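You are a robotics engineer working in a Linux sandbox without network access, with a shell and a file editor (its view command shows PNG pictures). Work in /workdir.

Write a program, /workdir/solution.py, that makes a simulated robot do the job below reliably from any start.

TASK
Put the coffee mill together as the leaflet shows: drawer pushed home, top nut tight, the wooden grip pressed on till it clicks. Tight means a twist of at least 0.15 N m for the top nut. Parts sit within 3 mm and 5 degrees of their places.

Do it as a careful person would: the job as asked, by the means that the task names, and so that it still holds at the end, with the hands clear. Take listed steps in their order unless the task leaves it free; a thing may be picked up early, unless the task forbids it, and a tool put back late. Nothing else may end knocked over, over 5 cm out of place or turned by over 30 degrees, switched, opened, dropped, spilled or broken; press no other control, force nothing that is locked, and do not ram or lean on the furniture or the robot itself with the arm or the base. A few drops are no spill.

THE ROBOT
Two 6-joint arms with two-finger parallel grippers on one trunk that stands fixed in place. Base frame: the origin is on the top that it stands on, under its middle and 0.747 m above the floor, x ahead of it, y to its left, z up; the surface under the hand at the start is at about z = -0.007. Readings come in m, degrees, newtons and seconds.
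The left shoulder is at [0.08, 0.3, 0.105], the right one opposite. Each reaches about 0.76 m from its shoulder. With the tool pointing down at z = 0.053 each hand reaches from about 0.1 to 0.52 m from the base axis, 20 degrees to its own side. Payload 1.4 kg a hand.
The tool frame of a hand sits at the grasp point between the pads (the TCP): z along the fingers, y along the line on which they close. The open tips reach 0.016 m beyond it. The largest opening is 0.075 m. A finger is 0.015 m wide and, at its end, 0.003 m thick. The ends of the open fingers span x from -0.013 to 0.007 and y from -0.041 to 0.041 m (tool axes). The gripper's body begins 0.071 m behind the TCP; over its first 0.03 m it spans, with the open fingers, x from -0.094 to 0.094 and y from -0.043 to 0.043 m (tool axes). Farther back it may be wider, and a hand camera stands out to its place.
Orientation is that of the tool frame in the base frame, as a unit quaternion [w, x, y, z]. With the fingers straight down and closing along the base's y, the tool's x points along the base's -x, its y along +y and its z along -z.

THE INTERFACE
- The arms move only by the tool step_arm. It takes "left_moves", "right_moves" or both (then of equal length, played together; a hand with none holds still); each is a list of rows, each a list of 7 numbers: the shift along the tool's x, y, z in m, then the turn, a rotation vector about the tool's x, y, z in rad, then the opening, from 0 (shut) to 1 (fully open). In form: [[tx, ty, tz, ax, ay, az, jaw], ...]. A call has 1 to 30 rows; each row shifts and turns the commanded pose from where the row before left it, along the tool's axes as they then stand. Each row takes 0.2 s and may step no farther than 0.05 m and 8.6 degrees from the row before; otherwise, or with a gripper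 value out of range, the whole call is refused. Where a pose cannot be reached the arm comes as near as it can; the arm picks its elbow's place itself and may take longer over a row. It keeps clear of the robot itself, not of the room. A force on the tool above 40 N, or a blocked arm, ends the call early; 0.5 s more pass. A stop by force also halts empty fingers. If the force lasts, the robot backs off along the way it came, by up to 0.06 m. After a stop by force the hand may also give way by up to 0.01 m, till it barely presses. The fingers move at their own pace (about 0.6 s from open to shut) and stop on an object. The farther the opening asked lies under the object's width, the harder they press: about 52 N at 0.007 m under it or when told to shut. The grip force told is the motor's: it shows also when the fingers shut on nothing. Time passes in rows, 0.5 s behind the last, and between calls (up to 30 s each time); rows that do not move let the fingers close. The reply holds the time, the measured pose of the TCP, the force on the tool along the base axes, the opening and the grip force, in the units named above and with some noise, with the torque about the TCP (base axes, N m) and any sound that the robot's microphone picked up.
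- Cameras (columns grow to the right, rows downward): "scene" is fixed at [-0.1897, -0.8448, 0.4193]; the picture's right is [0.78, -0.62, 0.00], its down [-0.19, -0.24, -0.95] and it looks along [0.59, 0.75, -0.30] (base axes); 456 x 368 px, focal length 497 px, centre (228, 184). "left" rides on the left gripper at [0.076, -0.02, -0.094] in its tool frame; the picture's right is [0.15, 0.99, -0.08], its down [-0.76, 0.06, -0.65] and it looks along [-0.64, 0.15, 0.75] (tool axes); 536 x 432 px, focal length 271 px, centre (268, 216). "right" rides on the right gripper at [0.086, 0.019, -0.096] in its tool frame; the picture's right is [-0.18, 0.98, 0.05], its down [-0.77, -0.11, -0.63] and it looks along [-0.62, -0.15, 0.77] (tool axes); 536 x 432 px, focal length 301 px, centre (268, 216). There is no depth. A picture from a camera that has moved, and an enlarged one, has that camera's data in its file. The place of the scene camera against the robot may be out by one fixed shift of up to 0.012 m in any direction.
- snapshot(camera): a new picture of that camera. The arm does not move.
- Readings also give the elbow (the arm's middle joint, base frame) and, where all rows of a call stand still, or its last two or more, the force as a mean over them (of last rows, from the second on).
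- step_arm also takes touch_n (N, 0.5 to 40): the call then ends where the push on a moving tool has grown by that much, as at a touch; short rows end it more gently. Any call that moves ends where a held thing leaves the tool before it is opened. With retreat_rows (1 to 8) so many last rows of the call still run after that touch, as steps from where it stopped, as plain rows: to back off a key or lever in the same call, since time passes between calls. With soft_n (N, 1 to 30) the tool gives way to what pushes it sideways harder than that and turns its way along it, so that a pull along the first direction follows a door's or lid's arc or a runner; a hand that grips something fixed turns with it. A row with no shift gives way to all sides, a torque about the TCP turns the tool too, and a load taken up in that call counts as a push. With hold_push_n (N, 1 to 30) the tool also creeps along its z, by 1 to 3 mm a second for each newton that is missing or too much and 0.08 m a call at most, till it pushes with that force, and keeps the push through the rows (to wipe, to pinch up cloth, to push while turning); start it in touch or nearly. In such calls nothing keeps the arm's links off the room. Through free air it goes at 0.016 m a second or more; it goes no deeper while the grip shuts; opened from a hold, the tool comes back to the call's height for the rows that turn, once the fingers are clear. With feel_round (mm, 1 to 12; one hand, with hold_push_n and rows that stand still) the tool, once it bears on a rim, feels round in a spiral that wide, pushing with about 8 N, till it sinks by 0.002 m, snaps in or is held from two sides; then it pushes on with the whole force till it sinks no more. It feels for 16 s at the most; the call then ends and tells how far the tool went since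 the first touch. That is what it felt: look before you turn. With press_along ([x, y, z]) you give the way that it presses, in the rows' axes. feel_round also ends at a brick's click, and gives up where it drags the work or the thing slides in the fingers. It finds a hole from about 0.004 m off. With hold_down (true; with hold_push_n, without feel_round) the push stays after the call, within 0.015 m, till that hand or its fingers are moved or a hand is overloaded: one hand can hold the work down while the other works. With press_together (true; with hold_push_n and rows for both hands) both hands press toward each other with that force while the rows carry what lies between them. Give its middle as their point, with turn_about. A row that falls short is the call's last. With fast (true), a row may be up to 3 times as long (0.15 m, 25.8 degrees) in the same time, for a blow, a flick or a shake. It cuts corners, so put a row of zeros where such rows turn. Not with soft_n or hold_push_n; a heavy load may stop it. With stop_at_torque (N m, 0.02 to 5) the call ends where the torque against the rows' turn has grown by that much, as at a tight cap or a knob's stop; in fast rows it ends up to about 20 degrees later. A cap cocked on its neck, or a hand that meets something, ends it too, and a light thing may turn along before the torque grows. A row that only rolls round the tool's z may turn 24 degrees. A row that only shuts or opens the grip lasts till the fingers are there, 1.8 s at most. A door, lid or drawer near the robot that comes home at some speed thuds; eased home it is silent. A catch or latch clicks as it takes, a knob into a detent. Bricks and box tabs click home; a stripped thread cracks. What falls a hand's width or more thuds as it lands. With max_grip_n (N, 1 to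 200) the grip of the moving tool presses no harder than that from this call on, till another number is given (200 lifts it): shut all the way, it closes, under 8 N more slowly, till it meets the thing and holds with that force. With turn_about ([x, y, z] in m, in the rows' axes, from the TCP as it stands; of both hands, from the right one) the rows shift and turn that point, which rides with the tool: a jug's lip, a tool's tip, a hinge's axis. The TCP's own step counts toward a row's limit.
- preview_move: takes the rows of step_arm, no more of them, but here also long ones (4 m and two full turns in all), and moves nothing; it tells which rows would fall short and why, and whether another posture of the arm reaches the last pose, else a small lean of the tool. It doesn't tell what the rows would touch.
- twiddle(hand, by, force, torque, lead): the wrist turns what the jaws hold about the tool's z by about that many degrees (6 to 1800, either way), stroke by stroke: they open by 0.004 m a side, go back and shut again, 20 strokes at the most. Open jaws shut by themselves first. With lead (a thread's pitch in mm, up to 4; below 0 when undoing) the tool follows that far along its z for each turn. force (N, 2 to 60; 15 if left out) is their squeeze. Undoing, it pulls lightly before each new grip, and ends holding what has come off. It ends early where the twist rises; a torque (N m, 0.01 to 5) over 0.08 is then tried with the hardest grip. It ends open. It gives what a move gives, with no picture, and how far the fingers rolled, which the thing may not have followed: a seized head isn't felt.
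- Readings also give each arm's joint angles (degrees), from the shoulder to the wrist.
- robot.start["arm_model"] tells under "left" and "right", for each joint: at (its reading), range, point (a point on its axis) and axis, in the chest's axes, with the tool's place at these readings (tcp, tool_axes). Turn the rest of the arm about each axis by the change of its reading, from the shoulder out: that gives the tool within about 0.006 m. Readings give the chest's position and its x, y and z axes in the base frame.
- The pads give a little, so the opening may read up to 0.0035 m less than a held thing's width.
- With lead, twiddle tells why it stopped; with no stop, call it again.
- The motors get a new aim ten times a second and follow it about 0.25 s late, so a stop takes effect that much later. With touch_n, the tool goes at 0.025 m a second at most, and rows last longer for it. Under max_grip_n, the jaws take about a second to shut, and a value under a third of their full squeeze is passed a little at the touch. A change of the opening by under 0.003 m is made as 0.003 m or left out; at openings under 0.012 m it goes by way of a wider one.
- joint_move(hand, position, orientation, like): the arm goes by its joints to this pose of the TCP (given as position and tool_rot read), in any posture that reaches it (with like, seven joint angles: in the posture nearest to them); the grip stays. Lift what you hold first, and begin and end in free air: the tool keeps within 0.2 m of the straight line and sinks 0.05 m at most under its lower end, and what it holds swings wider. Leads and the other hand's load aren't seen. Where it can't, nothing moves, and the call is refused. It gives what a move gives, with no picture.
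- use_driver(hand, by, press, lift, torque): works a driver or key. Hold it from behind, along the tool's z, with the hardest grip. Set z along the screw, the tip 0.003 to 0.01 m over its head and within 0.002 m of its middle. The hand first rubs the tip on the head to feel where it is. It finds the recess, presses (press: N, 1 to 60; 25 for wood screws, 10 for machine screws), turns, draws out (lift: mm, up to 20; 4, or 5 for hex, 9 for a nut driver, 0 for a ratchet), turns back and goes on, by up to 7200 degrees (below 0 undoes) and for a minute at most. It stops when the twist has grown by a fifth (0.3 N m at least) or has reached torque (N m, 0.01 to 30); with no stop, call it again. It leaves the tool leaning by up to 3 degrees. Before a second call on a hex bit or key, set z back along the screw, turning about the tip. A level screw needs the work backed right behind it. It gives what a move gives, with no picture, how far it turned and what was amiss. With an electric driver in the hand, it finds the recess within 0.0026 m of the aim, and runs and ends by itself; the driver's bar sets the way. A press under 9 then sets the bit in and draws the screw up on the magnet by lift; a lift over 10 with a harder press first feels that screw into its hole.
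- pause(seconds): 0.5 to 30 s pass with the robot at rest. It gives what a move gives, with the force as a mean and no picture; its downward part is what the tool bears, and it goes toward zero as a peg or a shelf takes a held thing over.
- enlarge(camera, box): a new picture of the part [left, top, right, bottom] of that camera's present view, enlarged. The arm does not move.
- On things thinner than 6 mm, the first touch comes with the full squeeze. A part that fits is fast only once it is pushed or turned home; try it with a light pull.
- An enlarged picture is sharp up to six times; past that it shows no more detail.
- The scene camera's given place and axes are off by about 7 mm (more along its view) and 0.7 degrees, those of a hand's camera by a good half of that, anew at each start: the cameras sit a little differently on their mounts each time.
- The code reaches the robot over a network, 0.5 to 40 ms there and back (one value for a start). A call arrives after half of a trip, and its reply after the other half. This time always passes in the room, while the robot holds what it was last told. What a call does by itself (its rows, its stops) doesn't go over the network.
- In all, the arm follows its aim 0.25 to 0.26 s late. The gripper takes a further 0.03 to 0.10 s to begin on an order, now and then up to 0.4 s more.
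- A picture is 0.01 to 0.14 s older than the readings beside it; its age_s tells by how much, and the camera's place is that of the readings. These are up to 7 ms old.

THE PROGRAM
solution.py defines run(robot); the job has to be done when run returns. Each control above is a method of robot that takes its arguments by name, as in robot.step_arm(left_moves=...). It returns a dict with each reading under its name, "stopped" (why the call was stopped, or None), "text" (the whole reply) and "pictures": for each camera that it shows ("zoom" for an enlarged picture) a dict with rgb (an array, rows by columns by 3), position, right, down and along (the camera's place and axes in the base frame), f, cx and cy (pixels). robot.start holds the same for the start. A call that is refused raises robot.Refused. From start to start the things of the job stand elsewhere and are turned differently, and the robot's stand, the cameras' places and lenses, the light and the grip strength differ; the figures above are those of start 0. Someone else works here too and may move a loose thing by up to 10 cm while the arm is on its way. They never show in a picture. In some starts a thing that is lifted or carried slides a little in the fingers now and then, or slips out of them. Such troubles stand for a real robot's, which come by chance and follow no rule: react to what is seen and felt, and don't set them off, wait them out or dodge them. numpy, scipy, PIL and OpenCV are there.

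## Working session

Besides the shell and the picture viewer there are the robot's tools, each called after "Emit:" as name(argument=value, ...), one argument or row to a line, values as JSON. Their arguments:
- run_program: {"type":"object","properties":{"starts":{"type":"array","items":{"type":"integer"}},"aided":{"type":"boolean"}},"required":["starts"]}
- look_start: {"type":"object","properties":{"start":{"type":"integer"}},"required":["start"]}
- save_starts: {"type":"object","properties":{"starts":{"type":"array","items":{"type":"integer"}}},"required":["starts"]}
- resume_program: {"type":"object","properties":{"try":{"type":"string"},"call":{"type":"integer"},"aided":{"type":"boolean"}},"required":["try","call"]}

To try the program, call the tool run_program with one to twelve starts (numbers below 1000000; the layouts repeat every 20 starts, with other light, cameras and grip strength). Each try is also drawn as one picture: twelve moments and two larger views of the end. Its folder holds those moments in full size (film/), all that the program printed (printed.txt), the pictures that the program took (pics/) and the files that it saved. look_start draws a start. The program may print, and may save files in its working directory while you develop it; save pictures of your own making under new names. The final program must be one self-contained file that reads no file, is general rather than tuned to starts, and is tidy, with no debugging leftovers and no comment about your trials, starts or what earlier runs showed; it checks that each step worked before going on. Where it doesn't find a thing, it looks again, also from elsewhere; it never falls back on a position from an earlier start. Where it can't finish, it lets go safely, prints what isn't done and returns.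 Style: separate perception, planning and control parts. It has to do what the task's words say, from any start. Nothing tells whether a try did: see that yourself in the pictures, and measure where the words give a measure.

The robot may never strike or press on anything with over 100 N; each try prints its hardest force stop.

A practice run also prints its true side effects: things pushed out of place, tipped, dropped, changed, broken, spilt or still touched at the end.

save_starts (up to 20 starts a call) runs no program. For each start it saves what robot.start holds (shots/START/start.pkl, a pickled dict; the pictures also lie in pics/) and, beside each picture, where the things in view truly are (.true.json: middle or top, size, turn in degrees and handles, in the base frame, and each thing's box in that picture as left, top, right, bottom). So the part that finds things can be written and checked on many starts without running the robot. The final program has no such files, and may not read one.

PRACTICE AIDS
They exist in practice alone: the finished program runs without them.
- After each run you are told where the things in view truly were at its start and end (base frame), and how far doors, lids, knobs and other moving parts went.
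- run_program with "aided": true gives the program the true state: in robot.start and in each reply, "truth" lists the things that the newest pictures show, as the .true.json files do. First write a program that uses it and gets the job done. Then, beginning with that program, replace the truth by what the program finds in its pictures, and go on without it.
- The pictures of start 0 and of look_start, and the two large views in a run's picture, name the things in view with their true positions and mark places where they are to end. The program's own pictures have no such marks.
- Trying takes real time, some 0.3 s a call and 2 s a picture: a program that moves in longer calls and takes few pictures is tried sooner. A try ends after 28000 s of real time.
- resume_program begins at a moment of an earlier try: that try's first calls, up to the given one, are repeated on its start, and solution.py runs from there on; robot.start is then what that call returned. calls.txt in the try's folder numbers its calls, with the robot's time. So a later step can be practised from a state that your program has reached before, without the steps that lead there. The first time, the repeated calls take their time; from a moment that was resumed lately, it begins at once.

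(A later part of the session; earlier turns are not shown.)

```bash
cd /workdir && cat src/48_grasps.py src/32_fit.py
```

```text
# ---------------------------------------------------------------------------
# Planning: grasps and places
# ---------------------------------------------------------------------------

PAD = np.array([0, 0, 9 * MM])  # the middle of the fingertips' pads, in the tool frame
PITCHES, BOTH_WAYS = np.arange(-30, 36, 5) * DEG, np.array([0, np.pi])
SEATED = {  # how high (mm) each part rests once it is put on; the nut and the grip have farther to go from there
    "shaft": 59, "ring": 89.8, "hopper": 89.6, "lid": 145, "collar": 167, "crank": 178, "nut": 195.4, "grip": 186.7}
WEIGHTS = {"mill": 6.0, "drawer": 0.5, "shaft": 1.0, "ring": 1.0, "hopper": 1.5, "lid": 1.0, "crank": 0.6}  # N
SEAT_TOP, SHAFT_LENGTH, CRANK_RADIUS = 103, 140, 80.2  # mm
POST_RADIUS = 66 * MM  # how near to the shaft the fingers come that keep the crank from turning
STROKE = np.linspace(52, -52, 14) * DEG  # the hand's turn on the nut
DRAWER_HOME, DRAWER_GRASP, DRAWER_LENGTH = np.array([0, -53, 12]), np.array([0, 10, 18]), 96.8  # mm
OVER_SHAFT = SEATED["shaft"] + SHAFT_LENGTH + 10
GIRTHS = {  # how far down (mm) to take a round part, and how wide it is there
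    "ring": ((0, 0, 14), 41.2), "lid": ((0, 0, 12), 22.8), "collar": ((0, 0, 2), 28), "nut": ((0, 0, 5), 23.4),
    "grip": ((0, 0, 14), 26)}
WAISTS = {  # the same for a part that has tipped over
    "grip": ((0, 0, 22), 26), "shaft": ((0, 0, 80), 9.6), "nut": ((0, 0, 11), 23.4), "collar": ((0, 0, 7), 28),
    "ring": ((0, 0, 20), 41.2)}

# The narrow places on a part's way down: a height on the part, and the point (mm) of another part that it has to pass.
SHAFT_TIP = "shaft", (0, 0, SHAFT_LENGTH)
GATES = {
    "shaft": (0, "mill", (0, 0, 68)), "ring": (0, "mill", (0, 0, SEAT_TOP)), "hopper": (39, *SHAFT_TIP),
    "lid": (3, *SHAFT_TIP), "collar": (0, *SHAFT_TIP), "crank": (0, *SHAFT_TIP), "nut": (0, *SHAFT_TIP),
    "grip": (0, "crank", (CRANK_RADIUS, 0, 27.5))}


def pinch(point, yaw, pitch):
    """Tool poses whose pads are over a point and whose tips reach down to it.

    The camera side faces `yaw`, and a positive pitch lowers it.
    """
    below_pad = np.maximum(6.5 * np.sin(pitch), -10 * np.sin(pitch)) * MM + 7 * MM * np.cos(pitch)
    return lifted(shift(point) @ turn(2, yaw) @ turn(1, pitch) @ turn(0, np.pi), below_pad) @ shift(-PAD)


@dataclass
class Grasps:
    """Ways to take a part: tool poses in the part's frame, and what each one costs."""
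    tools: np.ndarray
    costs: np.ndarray
    width: float


def pinches(body, point, width, yaws=ALL_ROUND, pitches=PITCHES, best=10 * DEG):
    yaw, pitch = (a.ravel() for a in np.meshgrid(yaws, pitches))
    return Grasps(pinch(np.array(point) * MM * body.scale, yaw, pitch), np.abs(pitch - best) / (30 * DEG),
                  width * MM * body.scale)


def pinches_from_above(body, point, width, yaws, best):
    """Grasps with the pads on a point of a body, whichever way up it lies; the yaws are those against the table."""
    level = pinches(body, (0, 0, 0), width, yaws, best=best)
    level.tools[:, :3, 3] += np.maximum(body.point(point) - apply(level.tools, PAD), [-np.inf, -np.inf, 0.5 * MM])
    return replace(level, tools=inverse(body.pose) @ level.tools)


def grasps_for(name, body):
    if name in WAISTS and lean(body.pose) > 40 * DEG:
        yaws = heading(body.pose[:3, 2]) + BOTH_WAYS if lying(body) else ALL_ROUND
        return pinches_from_above(body, *WAISTS[name], yaws, -25 * DEG)
    if name == "mill":
        return pinches(body, (0, 0, 92), 58.6, ALL_ROUND[np.abs(np.cos(ALL_ROUND)) > 0.4], best=0)
    if name == "drawer":
        return pinches(body, DRAWER_GRASP, 56.8, [-np.pi / 2], np.arange(20, 46, 5) * DEG, best=35 * DEG)
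    if name == "shaft":
        return pinches(body, (0, 0, 92), 9.6, pitches=np.arange(-30, 61, 10) * DEG, best=30 * DEG)
    if name == "hopper":
        rim = pinches(body, (0, 41.7, 48), 2, BOTH_WAYS, np.arange(30, 61, 5) * DEG, best=35 * DEG)
        return Grasps((turn(2, ALL_ROUND)[:, None] @ rim.tools).reshape(-1, 4, 4), np.tile(rim.costs, len(ALL_ROUND)),
                      rim.width)
    if name == "crank":
        return pinches(body, (0, 0, 2), 18.8, np.array([-30, 30, 150, 210]) * DEG, best=20 * DEG)
    return pinches(body, *GIRTHS[name], best=20 * DEG)


def spare_grasps(name, body):
    """More ways to take a part, which will do for moving it on the table."""
    pitches, along = np.arange(-50, 51, 5) * DEG, heading(body.pose[:3, 2])
    if name == "drawer":
        return [pinches(body, (0, y, 14), 56.8, BOTH_WAYS + np.pi / 2, pitches) for y in (12, 45, 80)] + [
            pinches(body, (0, 94.4, 14), 4.7, BOTH_WAYS)]
    if name == "crank":
        return [pinches(body, (45, 0, 1.5), 11, BOTH_WAYS, pitches),
                pinches(body, (CRANK_RADIUS, 0, 11), 5.8, ALL_ROUND[np.abs(np.sin(ALL_ROUND)) > 0.6], pitches)]
    if name == "hopper" and lying(body):
        return [pinches_from_above(body, (0, 0, 10), 67.4, along + BOTH_WAYS, 0)]
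    if name in WAISTS and lying(body):
        return [pinches_from_above(body, *WAISTS[name], along + np.array([-25, 25, 155, 205]) * DEG, 0)]
    return [pinches(body, *GIRTHS[name], np.arange(0, 360, 7.5) * DEG, pitches)] if name in GIRTHS else []


def opening_for(width):
    return min(width + 18 * MM, FULL_GAP)


def hover_height(body, tool):
    """How far above a grasp the fingers are well clear of the part, and a part on the mill has come off."""
    off = ((SEAT_TOP + 14 if body.shape is SHAPES["shaft"] else OVER_SHAFT) * MM - body.pose[2, 3]) * (body.pose[2, 3] > 0.05)
    return np.maximum(body.skin()[:, 2].max() + 24 * MM - apply(tool, PAD)[..., 2], max(off, 30 * MM))


def stacked(mill, heights, yaws=ALL_ROUND):
    """Poses on the mill's axis: for each yaw, one at each of the heights (mm)."""
    return mill.pose @ turn(2, yaws)[:, None] @ lifted(np.eye(4), np.array(heights) * MM * mill.scale)


def drawer_pose(mill, out, up=0.0):
    """The drawer's pose when it is pulled out and raised by so much (mm)."""
    out, up = np.broadcast_arrays(out, up)
    return mill.pose @ shift((DRAWER_HOME + np.stack([0 * out, -out, up], -1)) * MM * mill.scale)


def drawer_out(mill, pose):
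    """How far (mm) a drawer at this pose is pulled out."""
    return DRAWER_HOME[1] - (inverse(mill.pose) @ pose)[1, 3] / (MM * mill.scale)


def place_for(name, parts, yaw):
    """The pose in which a part rests on the mill, turned by a yaw against it."""
    if name == "drawer":
        return drawer_pose(parts["mill"], np.clip(drawer_out(parts["mill"], parts[name].pose), 0, 85))
    pose = stacked(parts["mill"], [SEATED[name]], np.array([yaw]))[0, 0]
    if name == "grip":
        pose[:2, 3] = parts["crank"].point((CRANK_RADIUS, 0, 8))[:2]
    return pose


def seats_for(name, parts):
    """The poses, on the mill or in the holder, that a part may have dropped into from where it was last seen."""
    body, seats = parts[name], []
    if name in (*SEATED, "drawer"):
        seats.append(place_for(name, parts, yaw_on(parts["mill"], body.pose)))
    if name == "shaft":
        seats.append(lifted(parts["holder"].pose, SHAFT_IN_HOLDER))
    return [seat for seat in seats if norm((seat - body.pose)[:2, 3]) < 0.03]


def gate_for(name, parts, yaw):
    """The pose in which a part comes to the narrow place that it has to pass."""
    mouth, target, point = GATES[name]
    pose = parts["mill"].pose @ turn(2, yaw)
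    pose[:3, 3] = parts[target].point(point)
    return pose @ shift([0, 0, -mouth * MM * parts[name].scale])


def misplacement(name, parts):
    """How far a part is beside its place and above it, and how far it leans."""
    pose = inverse(place_for(name, parts, 0)) @ parts[name].pose
    return norm(pose[:2, 3]), pose[2, 3], lean(pose)


def in_place(name, parts):
    """Whether a part rests where it should. The crank droops, and the nut may rock, till the nut is down."""
    beside, above, tilt = misplacement(name, parts)
    if name == "drawer":
        return bool(beside < 5 * MM and above < 4 * MM and tilt < 17 * DEG)
    loose = name in ("crank", "nut")
    return bool(beside < 4 * MM and -(10 if name == "nut" else 3) * MM < above < (2.3 + loose) * MM and tilt < (5 + 4 * loose) * DEG)


def lane_tools(mill, up):
    """The hand behind the drawer, when that is right out and when it is home."""
    return drawer_pose(mill, [112, 0], up) @ pinch(DRAWER_GRASP * MM, -np.pi / 2, 35 * DEG)


def ways_for(name, parts):
    """The ways by which a part can come to its place on the mill."""
    mill = parts["mill"]
    if name == "drawer":
        return drawer_pose(mill, [[112, 112, 28]], [45, 1.5, 1.5])
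    if name == "shaft":
        return stacked(mill, [SEAT_TOP + 14, SEATED[name]], np.arange(6) * 60 * DEG)
    if name == "ring":
        ways = np.repeat(stacked(mill, [OVER_SHAFT + 8, 170, 140, 110, SEATED[name]], np.array([0, np.pi])), 2, 0)
        for way, base in zip(ways, itertools.cycle(ARM_BASES.values())):
            tilt = from_twist(np.r_[0, 0, 0, 25 * DEG * unit(np.cross(mill.pose[:3, 3] - base[:3, 3], UP))])
            for pose in way[:2]:
                middle = apply(pose, [0, 0, 7 * MM])
                pose[:] = about(middle, tilt) @ pose
        return ways
    if name == "crank":
        yaws = wrap(yaw_on(mill, parts["shaft"].pose) + np.arange(6) * 60 * DEG)
        return stacked(mill, [OVER_SHAFT, SEATED[name]], yaws)
    if name == "grip":
        yaw = yaw_on(mill, parts["crank"].pose)
        pin = mill.at(mill.pose @ turn(2, yaw) @ shift([CRANK_RADIUS * MM * mill.scale, 0, 0]))
        return stacked(pin, [SEATED["crank"] + 37, SEATED[name]])
    return stacked(mill, [OVER_SHAFT, SEATED[name]])


def pushers():
    """Tool poses, in the drawer's frame, in which nearly shut fingertips touch its knob."""
    yaw, pitch = (a.ravel() for a in np.meshgrid(np.array([-20, 0, 20]) * DEG, np.array([35, 45, 55]) * DEG))
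    tools = (shift(np.array([0, -17.4, 10]) * MM) @ turn(2, yaw - np.pi / 2) @ turn(1, pitch) @ turn(0, np.pi)
             @ shift([3 * MM, 0, -TIP]))
    return Grasps(tools, (np.abs(yaw) + np.abs(pitch - 45 * DEG)) / (15 * DEG), 6 * MM)


def nut_tools(nut, yaws, pitch):
    return pinch(nut.point((0, 0, 5)), np.asarray(yaws), np.full(np.shape(yaws), pitch))


def post_tools(mill, azimuth):
    """Shut fingers that point at the shaft: first outside the crank's circle, then in its way."""
    points = [mill.point((0, 0, 172)) + apply(turn(2, azimuth), [radius * mill.scale, 0, 0]) for radius in (0.11, POST_RADIUS)]
    return pinch(np.array(points), azimuth - 5 * DEG, 75 * DEG)


def clamps(crank):
    """Level tool poses, in the crank's frame, in which the open fingers lie over the grip and under the crank's end."""
    yaw, roll = (a.ravel() for a in np.meshgrid(ALL_ROUND, [np.pi / 2, -np.pi / 2]))
    middle = np.array([CRANK_RADIUS, 0, 21.7]) * MM * crank.scale
    return Grasps(shift(middle) @ turn(2, yaw) @ turn(1, np.pi / 2) @ turn(2, roll) @ shift(-PAD), 0 * yaw, FULL_GAP)


@dataclass
class Transfer:
    """Which arm takes a part, how, and through which poses the part comes to its place."""
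    arm: object
    grasp: np.ndarray
    width: float
    stations: np.ndarray
    cost: float


@dataclass
class NutWork:
    """Which arm turns the nut, from where, and how the other one holds the crank back."""
    arm: object
    way: np.ndarray
    yaw: float
    pitch: float
    post: np.ndarray
    azimuth: float
    cost: float
# ---------------------------------------------------------------------------
# Perception: fitting shape models to the edges in pictures
# ---------------------------------------------------------------------------

def spread(across, up, tip, yaw):
    """Standard deviations of a pose, from mm and degrees."""
    return np.array([across * MM, across * MM, up * MM, tip * DEG, tip * DEG, yaw * DEG])


def sample(image, pixels):
    """The image's values at (rows, columns, 2) pixel positions; zero outside it."""
    return cv2.remap(image, pixels.astype(np.float32), None, cv2.INTER_LINEAR)


def gradients(view):
    """The picture's gradient tensor (xx, xy, yy) over brightness and colour, in units of its grain."""
    if "gradients" not in view.cache:
        red, green, blue = np.log(view.rgb.astype(np.float32) + 25).transpose(2, 0, 1)
        tensor = 0
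        for channel, blur, floor in (((red + green + blue) / 3, 0.8, 0.0045), (red - blue, 1.1, 0.003),
                                     (green - (red + blue) / 2, 1.1, 0.002)):
            smooth = cv2.GaussianBlur(channel, (0, 0), blur)
            dx, dy = (cv2.Scharr(smooth, cv2.CV_32F, k, 1 - k, scale=1 / 32) for k in (1, 0))
            grain = max(1.3 * float(np.percentile(np.hypot(dx, dy)[::3, ::3], 30)), floor)
            tensor = tensor + np.dstack([dx * dx, dx * dy, dy * dy]) / grain ** 2
        view.cache["gradients"] = tensor
    return view.cache["gradients"]


def edge_strength(view, pixels, normals):
    """How clearly the picture changes across, and not along, an edge."""
    xx, xy, yy = sample(gradients(view), pixels).transpose(2, 0, 1)
    nx, ny = normals.T[:, :, None].astype(np.float32)
    across = np.maximum(xx * nx * nx + 2 * xy * nx * ny + yy * ny * ny, 0)
    return np.maximum(np.sqrt(across) - 1.5 * np.sqrt(np.maximum(xx + yy - across, 0)) - 1, 0)


@dataclass
class Outline:
    """The visible edge samples of one body in one picture."""
    rows: np.ndarray
    points: np.ndarray
    pixels: np.ndarray
    normals: np.ndarray
    slopes: np.ndarray  # pixels along the normal per metre that the point moves
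    weights: np.ndarray


def outline(body, view, blockers=(), limit=400):
    edges = body.shape.edges
    sight = apply(inverse(body.pose), view.pose[:3, 3]) / body.scale - edges[:, :3]
    first, second = (np.einsum("ij,ij->i", edges[:, k:k + 3], sight) > 0 for k in (6, 9))
    rows = np.flatnonzero((first != second) | (first & second & (edges[:, 12] > 0)))
    edges, rim = edges[rows], (first != second)[rows]
    outward = unit(edges[:, 6:9] + edges[:, 9:12])
    sideways = unit(np.cross(edges[:, 3:6], sight[rows]))
    outward[rim] = (sideways * np.sign((sideways * outward).sum(1, keepdims=True)))[rim]
    points = apply(body.pose, (edges[:, :3] + edges[:, 13:] * outward) * body.scale)
    pixels, depth = view.project(points)
    keep = np.flatnonzero(view.contains(pixels, 3) & (depth > 0.02))
    keep = keep[::1 + len(keep) // (2 * limit)]
    for blocker in (body, *(b for b in blockers if b is not body)):
        probes = points[keep] + 0.3 * MM * outward[keep] @ body.pose[:3, :3].T
        keep = keep[~blocker.hides(probes, view.pose[:3, 3])]
    points, pixels = points[keep], pixels[keep]
    ahead, _ = view.project(points + 1e-4 * edges[keep, 3:6] @ body.pose[:3, :3].T)
    normals = unit(ahead - pixels)[:, ::-1] * [1, -1]
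    local = np.c_[normals * view.f, -((pixels - view.centre) * normals).sum(1)] / depth[keep, None]
    weights = np.where(rim, 1.0, np.where(edges[:, 13] > 0, 0.15, 0.7))[keep]
    return Outline(rows[keep], points, pixels, normals, local @ view.pose[:3, :3].T, weights)


@dataclass(eq=False)
class Freedom:
    """Bodies or views that may move together, about a pivot, within a spread (base axes)."""
    members: list
    spread: np.ndarray
    pivot: np.ndarray = None

    def __post_init__(self):
        self.pivot = np.array(self.members[0].pose[:3, 3] if self.pivot is None else self.pivot)

    def move(self, twist):
        motion = about(self.pivot, from_twist(twist))
        self.pivot = self.pivot + twist[:3]
        for member in self.members:
            member.pose = motion @ member.pose


def camera_freedoms(views):
    return [Freedom([view], spread(1.2, 1.2, 0.2, 0.2)) for view in views]


class Fit:
    """Moves bodies and cameras within their freedoms till the models' edges lie on the pictures'."""

    def __init__(self, bodies, views, freedoms, blockers=(), scale_spread=0.0):
        self.bodies, self.views, self.freedoms = bodies, views, freedoms
        self.blockers = [blocker for blocker in blockers if blocker not in bodies]
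        self.spread = np.concatenate([f.spread for f in freedoms] + [[scale_spread]])
        self.state = np.zeros(len(self.spread))  # in units of the spread
        self.random = np.random.default_rng(0)

    def poses(self):
        return [(member, member.pose) for freedom in self.freedoms for member in freedom.members]

    def run(self, search=True):
        if search:
            self.measure(None)
            self.move(self.search())
        for tolerances in ((4, 3, 2, 2), (1.5, 1, 1, 1)):
            self.measure(3 * tolerances[0])
            self.move(self.settle(tolerances))
        return self

    def measure(self, reach):
        """Reads the edge strength along each sample's normal, and how each freedom moves the sample."""
        self.outlines, slopes = [], []
        for view in self.views:
            for body in self.bodies:
                line = outline(body, view, self.bodies + self.blockers + view.gripper() + view.others)
                columns = [np.c_[line.slopes, np.cross(line.points - f.pivot, line.slopes)]
                           * ((body in f.members) - (view in f.members)) for f in self.freedoms]
                growth = (line.slopes * (line.points - body.pose[:3, 3])).sum(1, keepdims=True)
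                if len(line.points):
                    self.outlines.append((body, view, line))
                    slopes.append(np.hstack(columns + [growth]) * self.spread)
        if not slopes:
            raise Trouble("the thing looked for isn't in view")
        self.slopes = np.vstack(slopes)
        self.weights = np.concatenate([line.weights for _, _, line in self.outlines])
        per_metre = np.concatenate([norm(line.slopes, axis=1) for _, _, line in self.outlines])
        self.blur = np.hypot(0.6, 0.17 * MM * per_metre)  # pixels by which a right match may be off
        wanted = 2.7 * np.percentile(norm(self.slopes, axis=1), 90) if reach is None else reach * self.blur.max()
        self.reach = int(np.clip(wanted, 4, 110))
        steps = np.arange(-self.reach, self.reach + 1)[:, None]
        self.strength = np.vstack([edge_strength(view, line.pixels[:, None] + steps * line.normals[:, None],
                                                 line.normals) for _, view, line in self.outlines])

    def search(self):
        """A particle search over all freedoms, from coarse to fine."""
        pick = np.sort(self.random.permutation(len(self.slopes))[:450])
        slopes, strength = self.slopes[pick].astype(np.float32), self.strength[pick]
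        merit = strength / (strength + 3) * self.weights[pick, None].astype(np.float32)
        blur = self.blur[pick]
        values, axes = np.linalg.eigh((slopes / blur[:, None]).T @ (slopes / blur[:, None]) / len(pick))
        particles = self.random.normal(size=(900, len(self.state))) * self.random.uniform(0.2, 1.3, (900, 1))
        start = (np.arange(len(pick)) * merit.shape[1]).astype(np.int32)
        for width in np.geomspace(max(0.45 * np.sqrt(values.sum()), 1.5), 1.2, 9):
            field_ = np.zeros_like(merit)
            sizes = np.round(width * blur).astype(int)
            for size in np.unique(sizes):
                wide = ndimage.maximum_filter1d(merit[sizes == size], size + 1, axis=1)
                field_[sizes == size] = ndimage.uniform_filter1d(wide, 2 * size + 1, axis=1)
            field_[:, [0, -1]] = field_.mean(1, keepdims=True)
            at = np.clip(particles.astype(np.float32) @ slopes.T + (self.reach + 0.5), 0, 2 * self.reach)
            score = 160 * field_.ravel()[at.astype(np.int32) + start].mean(1) - 0.5 * (particles ** 2).sum(1)
            best = particles[np.argsort(-score)[:40]]
            jitter = np.minimum(0.35, 0.45 * width / np.sqrt(np.maximum(values, 1e-9)))
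            noise = self.random.normal(size=(560, len(jitter))) * self.random.uniform(0.2, 1, (560, 1)) * jitter
            particles = np.vstack([best, best[(40 * self.random.random(560) ** 2).astype(int)] + noise @ axes.T])
            particles -= particles @ axes[:, values < 1e-3] @ axes[:, values < 1e-3].T
        return best[0]

    def settle(self, tolerances):
        """Robust least squares on the nearest clear edge of each sample."""
        left, here, right = self.strength[:, :-2], self.strength[:, 1:-1], self.strength[:, 2:]
        merit = np.where((here > left) & (here >= right), here / (here + 3), 0)
        offsets = np.arange(1 - self.reach, self.reach) + np.clip(
            0.5 * (right - left) / np.maximum(2 * here - left - right, 1e-6), -0.5, 0.5)
        rows, step = np.arange(len(merit)), np.zeros(len(self.state))
        for tolerance in tolerances:
            miss = (offsets - (self.slopes @ step)[:, None]) / (tolerance * self.blur[:, None])
            likely = merit / (1 + 0.5 * miss ** 2) ** 2
            best = likely.argmax(1)
            weight = 0.5 * self.weights * likely[rows, best] / (tolerance * self.blur) ** 2
            step = np.linalg.solve(self.slopes.T * weight @ self.slopes + np.eye(len(step)),
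                                   self.slopes.T @ (weight * offsets[rows, best]) - self.state)
        self.misses = offsets[rows, best] - self.slopes @ step
        self.hits = np.minimum(2 * merit[rows, best], 1) * (np.abs(self.misses) < 1.6 * self.blur)
        return step

    def move(self, step):
        self.state += step
        change = step * self.spread
        for k, freedom in enumerate(self.freedoms):
            freedom.move(change[6 * k:6 * k + 6])
        for body in self.bodies:
            body.scale *= 1 + change[-1]

    def tally(self, body=None, where=None):
        """How many of a body's edge samples are confirmed, and how many are in view; `where` picks by x, y, z (mm)."""
        chosen = np.concatenate([np.full(len(line.rows), body in (None, owner))
                                 & (where is None or where(*(owner.shape.edges[line.rows, :3] / MM).T))
                                 for owner, _, line in self.outlines])
        return (self.hits * self.weights)[chosen].sum(), self.weights[chosen].sum()

    def support(self, body=None, where=None):
        """The share of a body's visible edges that the pictures confirm."""
        confirmed, visible = self.tally(body, where)
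        return confirmed / (visible + 4)


def restore(poses):
    for thing, pose in poses:
        thing.pose = pose


def best_fit(bodies, views, freedoms, blockers, least, yaws=(), where=None):
    """Fits ever more loosely till the bodies are well confirmed; None, with nothing moved, if the first one never is.

    It is the first freedom that is loosened and, for several bodies, the second. With `yaws`, the first is also
    tried turned by each of them, and the edges picked by `where` decide.
    """
    best, best_score, best_poses = None, -np.inf, []
    for slacks in [(1, 1), (2.5, 1), (6, 1)] + [(1, 5)] * (len(bodies) > 1):
        for yaw in yaws if len(yaws) and max(slacks) < 5 else [0]:
            own = [replace(freedom, spread=freedom.spread * slack)
                   for freedom, slack in zip(freedoms, itertools.chain(slacks, itertools.repeat(1)))]
            fit = Fit(bodies, views, own, blockers)
            own[0].move(np.r_[0, 0, 0, yaw * bodies[0].pose[:3, 2]])
            score = fit.run().support() + fit.support(bodies[0]) + 2 * fit.support(bodies[0], where) - 0.03 * max(slacks)
            if score > best_score:
                best, best_score, best_poses = fit, score, fit.poses()
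            restore(fit.before)
        if best.support(bodies[0]) > least + 0.2 and best.support() > 0.5:
            break
    dbg_fit(best)  #DBG
    if best.support(bodies[0]) < least:
        return None
    restore(best_poses)
    return best
```

```bash
cd /workdir && cat src/10_geometry.py; cat dev/t.py; cat st; cat sm; cat ev
```

```text
# ---------------------------------------------------------------------------
# Geometry and kinematics
# ---------------------------------------------------------------------------

DEG = np.pi / 180
MM = 1e-3
UP = np.array([0.0, 0.0, 1.0])
ALL_ROUND = np.arange(0, 360, 15) * DEG
SIDES = {"left": 1.0, "right": -1.0}


def turn(axis, angle):
    """Homogeneous rotation(s) about the x (0), y (1) or z (2) axis."""
    angle = np.asarray(angle, float)
    out = np.zeros(angle.shape + (4, 4))
    i, j = (axis + 1) % 3, (axis + 2) % 3
    out[..., axis, axis] = out[..., 3, 3] = 1
    out[..., i, i] = out[..., j, j] = np.cos(angle)
    out[..., j, i] = np.sin(angle)
    out[..., i, j] = -out[..., j, i]
    return out


def shift(offset):
    """Homogeneous translation(s)."""
    offset = np.asarray(offset, float)
    out = np.broadcast_to(np.eye(4), offset.shape[:-1] + (4, 4)).copy()
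    out[..., :3, 3] = offset
    return out


def lifted(pose, height):
    return shift(np.multiply.outer(height, UP)) @ pose


def about(point, motion):
    """The same motion, but with its turn taken about a point."""
    return shift(point) @ motion @ shift(-point)


def inverse(pose):
    out = np.zeros_like(pose)
    out[..., :3, :3] = np.swapaxes(pose[..., :3, :3], -1, -2)
    out[..., :3, 3:] = -out[..., :3, :3] @ pose[..., :3, 3:]
    out[..., 3, 3] = 1
    return out


def apply(pose, points):
    """Points (n, 3) or one point, carried by one pose or a stack of poses."""
    points = np.asarray(points, float)
    if points.ndim == 1:
        return pose[..., :3, :3] @ points + pose[..., :3, 3]
    return points @ np.swapaxes(pose[..., :3, :3], -1, -2) + pose[..., None, :3, 3]


def from_twist(twist):
    """Pose from a shift and a rotation vector."""
    out = shift(twist[:3])
    out[:3, :3] = cv2.Rodrigues(np.array(twist[3:6], float))[0]
    return out


def to_twist(pose):
    return np.r_[pose[:3, 3], Rotation.from_matrix(pose[:3, :3]).as_rotvec()]


def pose_error(pose, goal, point):
    """The shift of a point that rides on a pose, and the turn, that bring the pose to a goal."""
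    motion = goal @ inverse(pose)
    return np.r_[apply(motion, point) - point, to_twist(motion)[3:]]


def unit(vector):
    return vector / np.maximum(norm(vector, axis=-1, keepdims=True), 1e-12)


def wrap(angle, period=2 * np.pi):
    return (angle + period / 2) % period - period / 2


def heading(vector):
    return np.arctan2(vector[..., 1], vector[..., 0])


def lean(pose):
    """Angle between a pose's z axis and the vertical."""
    return np.arccos(np.clip(pose[..., 2, 2], -1, 1))


def aligned(pose, axis):
    """The pose turned the shortest way, about its origin, till its z axis is `axis`."""
    cross = np.cross(pose[:3, 2], axis)
    angle = np.arctan2(norm(cross), pose[:3, 2] @ axis)
    out = pose.copy()
    out[:3, :3] = cv2.Rodrigues(unit(cross) * angle)[0] @ pose[:3, :3]
    return out


def between(start, end, count):
    """Poses along the straight way from start (left out) to end."""
    twist = to_twist(inverse(start) @ end)
    return np.array([start @ from_twist(twist * k / count) for k in range(1, count + 1)])


UPPER_ARM, FOREARM, FOREARM_BEND = 0.264, np.hypot(0.245, 0.06), np.arctan2(0.06, 0.245)
SHOULDER_OFFSET, WRIST_LINK = 0.02, 0.074
WRIST_TO_TCP = np.array([0.044, 0.0, 0.1663])
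JOINT_MIN = np.array([-148, -88, 2, -88, -88, -118]) * DEG
JOINT_MAX = np.array([148, 118, 175, 88, 88, 118]) * DEG
ARM_BASES = {side: shift([0.06, 0.3 * sign, 0.105]) for side, sign in SIDES.items()}


def arm_points(q):
    """Shoulder, elbow, forearm end and wrist centre in the arm's own frame, for joint angles (..., 6)."""
    pitch = np.stack([q[..., 1] * 0 + np.pi / 2, q[..., 1], q[..., 1] + q[..., 2] - FOREARM_BEND,
                      q[..., 1:4].sum(-1)], -1)
    lengths = np.array([SHOULDER_OFFSET, UPPER_ARM, FOREARM, WRIST_LINK])
    out, up = np.cumsum(lengths * np.sin(pitch), -1), np.cumsum(lengths * np.cos(pitch), -1)
    return np.stack([out * np.cos(q[..., :1]), out * np.sin(q[..., :1]), up], -1)


def tool_pose(q):
    """Forward kinematics; both arms use the same joint senses here."""
    return (shift(arm_points(q)[..., 3, :]) @ turn(2, q[..., 0]) @ turn(1, q[..., 1:4].sum(-1))
            @ turn(0, q[..., 4]) @ turn(2, q[..., 5]) @ shift(WRIST_TO_TCP))


def joints_for(pose):
    """Inverse kinematics, elbow up; NaN where the pose is out of reach."""
    wrist = apply(pose, -WRIST_TO_TCP)
    yaw = heading(wrist)
    local = turn(2, -yaw) @ pose
    pitch = np.arctan2(local[..., 0, 2], local[..., 2, 2]) % (2 * np.pi)
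    out = np.hypot(wrist[..., 0], wrist[..., 1]) - SHOULDER_OFFSET - WRIST_LINK * np.sin(pitch)
    up = wrist[..., 2] - WRIST_LINK * np.cos(pitch)
    cosine = (out ** 2 + up ** 2 - UPPER_ARM ** 2 - FOREARM ** 2) / (2 * UPPER_ARM * FOREARM)
    bend = np.arccos(np.where(np.abs(cosine) < 0.985, cosine, np.nan))
    shoulder = np.arctan2(out, up) - np.arctan2(FOREARM * np.sin(bend), UPPER_ARM + FOREARM * cosine)
    elbow = bend + FOREARM_BEND
    return np.stack([yaw, shoulder, elbow, pitch - shoulder - elbow,
                     -np.arcsin(np.clip(local[..., 1, 2], -1, 1)),
                     np.arctan2(local[..., 1, 0], local[..., 1, 1])], -1)


def jacobian(q, point):
    """Velocity of a point that rides on the tool, and the tool's spin, per joint."""
    shoulder, elbow, forearm, wrist = arm_points(q)
    frame = turn(2, q[0]) @ turn(1, q[1:4].sum())
    axes = np.array([UP, frame[:3, 1], frame[:3, 1], frame[:3, 1], frame[:3, 0],
                     (frame @ turn(0, q[4]))[:3, 2]])
    origins = np.array([np.zeros(3), shoulder, elbow, forearm, wrist, wrist])
    return np.vstack([np.cross(axes, point - origins).T, axes.T])


def gravity_torques(q):
    """Rough torque that the arm's own weight puts on each joint."""
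    points = arm_points(q)
    middles = (points[1:] + points[:-1]) / 2
    hand = apply(tool_pose(q), [-0.04, 0, -0.11])
    torques = np.zeros(6)
    for last, (point, mass) in enumerate(zip([*middles, points[3], hand], [1.2, 0.9, 0.45, 0.35, 0.7]), 2):
        torques[:last] -= 9.81 * mass * jacobian(q, point)[2, :last]
    return torques
import harness as H, lib, traceback, time
from lib import *
from harness import dbg,dbg_mark,rel
def start(robot,resume=None): return H.begin(robot,resume)
def dropper(drops):
    enter=Handler.enter
    def f(s,arm,way,opening=0):
        name=s.scene.name_of(arm.load) if arm.load is not None else None
        if name not in drops: return enter(s,arm,way,opening)
        share=drops.pop(name); route=s.planner.route(arm,arm.joints_at(way[0]))
        path=np.vstack([paced(a,b,.9) for a,b in itertools.pairwise([arm.q,*route])]); k=int(share*len(path)); path=path[:k+3]
        rows=arm.rows(arm.aims_along(path))
        for r in rows[-4:]: r[6]=min(1,(arm.gap+.012)/.075)
        for i in range(0,len(rows),30): s.rig.reply=s.rig.robot.step_arm(**{arm.side+'_moves':rows[i:i+30]})
        arm.update(s.rig.reply); dbg('TEXT dropped',name,arm.load.pose[:3,3]/MM); s.rig.set_gap(arm,0)
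        raise Trouble('dropped')
    Handler.enter=f
def full(robot,resume=None,until=None,attempts=None,drops=None):
    if drops: dropper(dict(drops))
    if isinstance(resume,list):
        from ld import load
        def off(r):
            j=load(*r)[0]; return sum(norm(a.read-read_joints(a.side,robot.start)) for a in j.arms)
        resume=min(resume,key=off)
    P,job=H.begin(robot,resume); t0=time.time()
    if attempts: lib.ATTEMPTS=attempts
    try:
        if job is None: job=Assembly(P); job.survey(); job.title=job.steps()[0][0]
        for a in job.arms: a.anchored=getattr(a,'anchored',False)
        job.planner.whim=0; job.doubted=set(); job.scene.fallen=getattr(job.scene,'fallen',job.scene.lost-{'mill','holder'})
        steps=job.steps(); k=[s[0] for s in steps].index(job.title)
        if resume and job.count: job.recover()
        for s in steps[k:]:
            if until and until in s[0]: job.title=s[0]; dbg_mark(job,s[0]); return
            job.attempt(*s)
        job.finish(); print('DONE')
    except Trouble as e: print('GAVE UP',job.title,e)
    except Exception: print(traceback.format_exc()[-900:])
    finally: print(P.n,'calls %.0fs'%(time.time()-t0))
#!/bin/bash
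# st "ARGS": dev stub
cat > /workdir/solution.py <<EOF
import sys; sys.path.insert(0,'/workdir/dev')
from t import *
def run(robot): full(robot,$1)
EOF
#!/usr/bin/env python3
"""compact summary of runs: sm 038 [start...]"""
import sys,glob,re
for d in sorted(glob.glob('/workdir/runs/%s*'%sys.argv[1].replace('_','_start'))):
    out=[];low=[];F=[]
    for l in open(d+'/log.txt'):
        w=l.replace('[',' ').replace(']',' ').split()
        if len(w)<3: continue
        k=w[2]
        if k=='take': out.append('\n %s %s%s %.1f'%(w[0],w[3],w[4][0].upper(),float(w[5])))
        elif k=='out': out.append('o%.0f'%float(w[3]))
        elif k=='seat': out.append('s%.1f'%float(w[5]))
        elif k=='placed': out.append('P(%s)'%' '.join(w[4:7]))
        elif k=='TROUBLE': out.append('!!%s %s'%(w[0],' '.join(w[3:])[:70]))
        elif k=='MOVED': out.append('<%s MOVED %s>'%(w[0],' '.join(w[3:]).replace(',','')))
        elif k=='NUDGED': out.append('<%s %s>'%(w[0],' '.join(w[4:])))
        elif k=='TEXT' and 'stopped' not in l and ('so far' not in l or 'heard' in l): out.append('{%s}'%' '.join(w[3:])[-70:])
        elif k=='flats': out.append('flats %.0f'%((float(w[3])-float(w[w.index('yaw')+1])+30)%60-30) if 'yaw' in w else '')
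        elif k=='crank': out.append('crank %.0f'%((float(w[3])-float(w[w.index('yaw')+1])+180)%360-180) if 'yaw' in w else '')
        elif k=='stroke': out.append(('\n strokes ' if w[3]=='1' else '')+'%d'%round(100*float(w[4])))
        elif k=='hard': out.append(('|' if w[3]=='1' else '')+'h%d'%round(100*float(w[4])))
        elif k=='squeeze': out.append('q%s:%.1f'%(w[3],float(w[4])))
        elif k=='fit' and float(w[5])<.5: low.append('%s:%s %s'%(w[0],w[4],w[5]))
    print(d[-12:],' '.join(out)); print(' low',', '.join(low[:14]))
#!/bin/bash
# ev RUN [FROM] [TO] [extra pattern]: main events
awk -v n=${2:-0} -v m=${3:-99999} '$1>=n && $1<=m' $(ls -d /workdir/runs/${1/_/_start}* | head -1)/log.txt | grep -v "stops so far" | grep -E "^[0-9]+ [0-9]+s (out|MARK|TROUBLE|take|site|MOVED|TEXT|seat|gate|placed|flats|stroke|hard|squeeze|search${4:+|$4}) " | sed -E 's/  */ /g; s/\[ /[/g; s/ \]/]/g; s/ [0-9]+s / /; s/([ [-])0\.([0-9])/\1.\2/g; s/-?0\.([] ])/0\1/g; s/(take [a-z]+ [a-z]+ [0-9.]+).*/\1/' | cut -c1-${W:-200}
```

View /workdir/tmp/m.png

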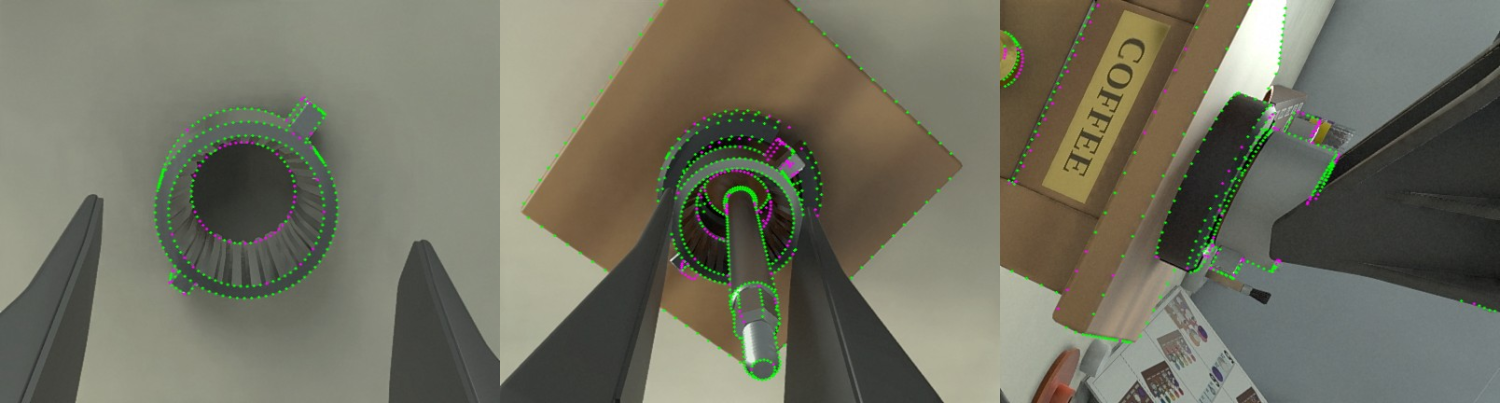

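```bash
cd /workdir && ./ev 051_127 255 330 'fit|TEXT|gap|gate|down' ; cat tmp/ov.py; cat dev/harness.py
```

```text
258 fit f0258_37_shaft_mill shaft .74 mill .81 drawer .00 | [-.5 -.4 .1 .1 -.2 -1.1] [-.1 -.5 -.4 0 0 0] [.7 -1.2 -1.6 0 0 0]
261 fit f0261_38_shaft_mill shaft .74 mill .83 drawer .00 | [-.5 -.5 .4 .1 0 -1.4] [-1.1 .1 .8 0 0 .1] [.1 -1.4 -1.1 -.1 0 -.1]
263 gate [.1 .2 -4.7] TRUE shaft c=[1. 1.2 130.5] yaw 116 tilt 2 z [62. 201.]
264 down [.5 .3 .4]
266 fit f0266_39_shaft_mill shaft .78 mill .81 drawer .00 | [-.1 0 .2 -.2 0 -.4] [.4 0 .2 0 0 0] [.3 -1.6 -.8 0 0 -.1]
267 seat shaft [.2 .3 .2] TRUE shaft c=[.6 -1. 126.5] yaw 116 tilt 0 z [58. 196.]
271 fit f0271_40_shaft_mill shaft .78 mill .80 drawer .00 | [.2 .4 .1 0 -.1 -2.3] [.2 -.1 -.3 0 0 0] [0 0 0 0 -.1 0] [.4 -1.4 -.8 0 0 -.1]
271 placed shaft [.4 .4 .3] TRUE shaft c=[.3 0 126.5] yaw 117 tilt 0 z [58. 196.]
271 MARK put the ring on
275 fit f0275_41_mill mill .68 | [-1.1 -.4 .5 0 0 .1] [-.5 -1.6 -.4 0 0 -.1]
275 take ring left 2.51
278 fit f0278_42_ring ring .79 | [-1.1 .7 .8 0 0 1.9]
283 fit f0283_43_ring ring .78 | [.3 -.1 -.4 0 0 0]
285 gap 39.90 40.50
288 fit f0288_44_ring ring .51 | [-.1 -.3 .7 0 -.3 -.5] [-.6 .8 2.1 .5 -.1 .2]
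294 fit f0294_45_ring_mill ring .66 mill .78 drawer .71 shaft .86 | [-.1 -.1 -.8 .9 .1 2.4] [2. 1.2 .4 0 0 -.1] [-.2 -.2 0 0 0 0] [.7 1.2 .3 0 -.3 -.2]
300 fit f0300_46_ring_mill ring .69 mill .79 drawer .74 shaft .86 | [0 .1 0 -.4 .1 .9] [-1.5 -.7 -.8 0 0 -.1] [-.1 -.2 .3 -.1 .3 0] [-.8 .7 -.5 0 -.2 -.2]
303 gate [-.4 -.6 -2.7] TRUE ring c=[.6 -1. 108.5] yaw -12 tilt 1 z [98. 120]
304 down [2.5 .8 9.5]
306 fit f0306_47_ring_mill ring .57 mill .75 drawer .70 shaft .80 | [0 .1 .2 -1. 1.1 -.4] [1.2 1.1 -.5 0 0 .2] [-.1 -.1 -.1 0 .1 0] [.7 1.9 -.6 -.1 -.3 -.1]
307 seat ring [1.5 10.8 1.7] TRUE ring c=[1.2 .2 108.5] yaw -14 tilt 0 z [99. 119.]
313 fit f0313_48_ring_mill ring .59 mill .76 drawer .74 shaft .83 | [0 -.1 -.1 1.2 1.1 -.1] [-.2 0 .5 0 0 0] [-.1 0 0 0 0 0] [.4 2. .1 -.1 -.3 -.1]
314 seat ring [.4 12.7 1.6] TRUE ring c=[.3 0 110.5] yaw -13 tilt 2 z [100 123.]
316 fit f0316_49_ring_mill ring .60 mill .75 drawer .69 shaft .82 | [0 0 0 -.4 -.2 -.6] [.1 .2 0 0 0 0] [0 0 0 0 0 0] [.5 2.1 0 -.1 -.3 -.1]
320 fit f0320_50_ring_mill ring .68 mill .79 drawer .72 shaft .77 | [0 0 0 -.1 .2 0] [-.3 -.6 -.1 0 0 -.1] [.1 -.1 -.1 0 -.1 0] [0 1.2 -.5 0 -.3 -.2]
import sys,glob,cv2,numpy as np
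sys.path.insert(0,'/workdir/dev'); import draw
ims=[]
for a in sys.argv[1:]:
    if '_' in a: run=sorted(glob.glob('/workdir/runs/%s*'%a.replace('_','_start')))[0]
    else: ims+=[cv2.imread(f) for f in sorted(glob.glob('%s/f%04d_*.jpg'%(run,int(a))))]
im=draw.pack(ims,2160); s=min(1,1500/im.shape[1])
cv2.imwrite('/workdir/tmp/m.png',cv2.resize(im,None,fx=s,fy=s,interpolation=cv2.INTER_AREA))
"""dev only: logging, overlays, checkpoints"""
import sys,os,pickle,time,traceback,copy,glob
import lib,draw,aid
from lib import *
np.set_printoptions(precision=1,suppress=True,linewidth=200)
P=None; LOG=None
class Proxy:
    def __init__(s,robot,n=0): s.r=robot; s.n=n; s.start=robot.start; s.Refused=robot.Refused; s.truth={}; s.t=0; s.last=robot.start; s.note(robot.start)
    def note(s,r):
        s.t=r.get('t',s.t)
        for t in r.get('truth',[]):
            o=s.truth.get(t['name'])
            if o and LOG and t['name'] in aid.NAMES.values() and o['foot_top_z'][0]<.012 and abs(t['foot_top_z'][0]-o['foot_top_z'][0])<.0015 and abs(t['foot_top_z'][0]-s.truth.get('mill body',t)['foot_top_z'][0])<.002 and norm(np.subtract(t['centre'],o['centre']))>.012: dbg('MOVED',t['name'],o['centre'],t['centre'],o['yaw'],t['yaw'])
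            elif o and LOG and t['name'] in aid.NAMES.values() and t['name'] not in BUSY and o['foot_top_z'][0]<.012 and (norm(np.subtract(t['centre'],o['centre']))>.0025 or abs(wrap(t['yaw']-o['yaw'],360))>4): dbg('NUDGED',t['name'],'%.0fmm %.0fdeg'%(norm(np.subtract(t['centre'],o['centre']))/MM,wrap(t['yaw']-o['yaw'],360)))
            s.truth[t['name'] if t['name'] not in('tube cap','leaflet') else (t['name'],*np.round(t['centre'],2))]=t
    def __getattr__(s,name):
        if name.startswith('__'): raise AttributeError(name)
        def f(**k):
            s.n+=1
            r=getattr(s.r,name)(**k); s.note(r); s.last=r
            odd=[l for l in r['text'].split('\n') if l.strip() and not l.startswith(('t:','left_','right_','chest','truth','left joints allow','right joints allow','stops so far','force stops'))]
            if name not in('snapshot','enlarge') and odd and odd!=['Done.']: dbg('TEXT',' | '.join(odd)[:400],level=2)
            return r
        return f
NFIT=[0]; KEEP=os.environ.get('KEEP',1)
def fmt(x): return '%.2f'%x if isinstance(x,(float,np.floating)) else str(x)
BUSY=[]
def dbg(*a,level=1):
    if a[0]=='take': BUSY[:]=[aid.NAMES[a[1]]]
    line='%d %.0fs '%(P.n,P.t)+' '.join(map(fmt,a))
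    LOG.write(line+'\n'); LOG.flush()
    if level<1: print(line)
def dbg_state(rig,paths):
    for arm,p in paths.items():
        r=rig.reply; T=arm.tool
        dbg('  ',arm.side[0],'at',T[:3,3]/MM,'miss',(T[:3,3]-arm.pose_at(p[-1])[:3,3])/MM,'dq',(arm.q-p[-1])/DEG,''.join('-0+'[int(s)+1] for s in arm.sense),'F',np.array(r[arm.side+'_ft_force']),'gap %.1f'%(arm.gap/MM),level=3)
def name_of(b): return next((n for n,s in SHAPES.items() if s is b.shape),'x')
def dbg_fit(fit):
    NFIT[0]+=1; tag='f%04d_%d_%s'%(P.n,NFIT[0],'_'.join(name_of(b) for b in fit.bodies[:2]))
    dbg('fit',tag,' '.join('%s %.2f'%(name_of(b),fit.support(b)) for b in fit.bodies),'|',*[(fit.state*fit.spread)[6*k:6*k+6]/[MM,MM,MM,DEG,DEG,DEG] for k in range(min(4,len(fit.freedoms)))],level=2)
    if len(fit.views)<=5:
        cv2.imwrite(tag+'.jpg',draw.pack([draw.overlay(fit,v) for v in fit.views],1700)[...,::-1],[cv2.IMWRITE_JPEG_QUALITY,90])
class Pk(pickle.Pickler):
    def persistent_id(s,o):
        if isinstance(o,Proxy): return 'robot'
        if isinstance(o,Shape): return next((n for n,x in SHAPES.items() if x is o),None)
class Un(pickle.Unpickler):
    def persistent_load(s,i): return P if i=='robot' else SHAPES[i]
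def _vs(self): return {**self.__dict__,'cache':{}}
lib.View.__getstate__=_vs
def dbg_mark(job,name):
    if not isinstance(name,str):
        job.volume=name; Pk(open('vol_%04d.pkl'%P.n,'wb')).dump((job,P.truth,{})); del job.volume; return
    dbg('MARK',name,level=1); job.count=getattr(job,'count',-1)+1 if job.title==name else 0; job.title=name
    Pk(open('ck_%04d.pkl'%P.n,'wb')).dump((job,P.truth,{k:v for k,v in P.start.items()}))
def rel(name,ref='mill'):
    """true pose of a part against the mill, from the truth (mm, deg)"""
    if not P.truth: return ''
    t,m=P.truth[aid.NAMES[name]],P.truth[aid.NAMES[ref]]; M=aid.truth_body(ref,m,m['size'][2]/.103)
    return 'TRUE %s c=%s yaw %.0f tilt %.0f z %s'%(name,apply(inverse(M.pose),t['centre'])/MM,wrap(t['yaw']-m['yaw'],360),t.get('tilt',0),(np.array(t['foot_top_z'])-m['foot_top_z'][0])/MM)
def begin(robot,resume=None):
    global P,LOG
    P=Proxy(robot,resume[1] if resume else 0); LOG=open('log.txt','w')
    lib.dbg,lib.dbg_fit,lib.dbg_state,lib.dbg_mark,lib.dbg_true=dbg,dbg_fit,dbg_state,dbg_mark,rel
    if not hasattr(lib,'_patched'): draw.patch(lib); lib._patched=1
    if resume:
        job,P.truth,P.start=Un(open(glob.glob('/workdir/runs/%03d*/ck_%04d.pkl'%resume if isinstance(resume[0],int) else '/workdir/runs/%s/ck_%04d.pkl'%resume)[0],'rb')).load()
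        return P,job
    return P,None
```

```bash
cd /workdir && ./py tmp/ov.py 051_127 283 288 294 300; awk '$1>=283 && $1<=296' runs/051_start127/log.txt | cut -c1-220
```

```text
283 358s fit f0283_43_ring ring 0.78 | [ 0.3 -0.1 -0.4  0.   0.  -0. ]
283 358s trim 0 [ 1.5 -0.6 -3.  -0.1 -0.1 -0.2]
284 359s pulse [ 0.   4.4  0.  -5.6  0.   1.7] [ 0.4  5.3 -0.1 -7.1  1.   3.7] [6.  4.  6.  5.  5.6 6. ]
284 359s trim 1 [-0.4  0.4  0.7  0.1 -0.1  0.1]
285 361s    l at [377.5 225.4  32. ] miss [-0.   0.3  0.1] dq [ 0.1 -0.  -0.   0.   0.  -0. ] 000000 F [-1.5  0.3 -0.4] gap 39.9
285 361s gap 39.90 40.50
286 362s    l at [379.3 224.1  58.3] miss [ 1.8 -1.4 -4. ] dq [-0.1  0.9 -0.4 -0.3  0.  -0. ] 0--+00 F [-0.8 -0.6 -4.5] gap 39.9
288 362s fit f0288_44_ring ring 0.51 | [-0.1 -0.3  0.7 -0.  -0.3 -0.5] [-0.6  0.8  2.1  0.5 -0.1  0.2]
289 368s    l at [260.5  21.9 238.9] miss [-0.7  0.3 -3.7] dq [-0.1  1.  -0.6  1.4  0.1  0.1] --+--0 F [ 1.2 -4.9  3. ] gap 39.3
289 368s learn l [ 0.1 -1.   0.6 -1.5 -0.1 -0. ] [-1.  -1.   1.  -1.  -1.   0.1] [11.2  8.5 10.4 10.7 10.8 12.9] w 1.5
290 370s    l at [260.7  22.9 193.9] miss [-0.6  1.3 -2.5] dq [ 0.   0.5 -0.3  1.   0.2 -0.1] 0-+--- F [ 1.1 -5.2  2.6] gap 39.3
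291 372s    l at [268.5   9.  167.9] miss [ 1.3 -4.6 -1.7] dq [ 0.   0.3 -0.1 -1.1  0.3  0. ] ++-+++ F [-2.7  5.1 -4.6] gap 39.3
292 374s    l at [266.1  15.1 136.3] miss [-1.1  1.6 -3.7] dq [0.  0.3 0.4 0.1 0.3 0.1] 0-+--0 F [ 2.  -5.5  1.2] gap 39.3
294 374s fit f0294_45_ring_mill ring 0.66 mill 0.78 drawer 0.71 shaft 0.86 | [-0.1 -0.1 -0.8  0.9  0.1  2.4] [ 2.   1.2  0.4  0.   0.  -0.1] [-0.2 -0.2  0.  -0.  -0.   0. ] [ 0.7  1.2  0.3 -0.  -0.3 -0.2]
295 375s    l at [267.3  16.1 138.9] miss [-0.9  1.4 -2.9] dq [-0.1  0.6 -0.1  0.5  0.  -0.7] +-+-0+ F [ 0.2 -6.2  0.7] gap 39.3
295 375s trim 0 [ 1.1 -1.8  2.9 -0.7 -0.3 -0.6]
296 376s pulse [ 0.  -4.8 -0.  -4.  -1.3  5.5] [-0.4 -0.7  1.4 -5.9 -0.3  8.8] [6.  6.  6.  4.3 5.6 5. ]
296 376s trim 1 [ 0.4  0.7  3.  -0.5 -0.2  0.3]
```

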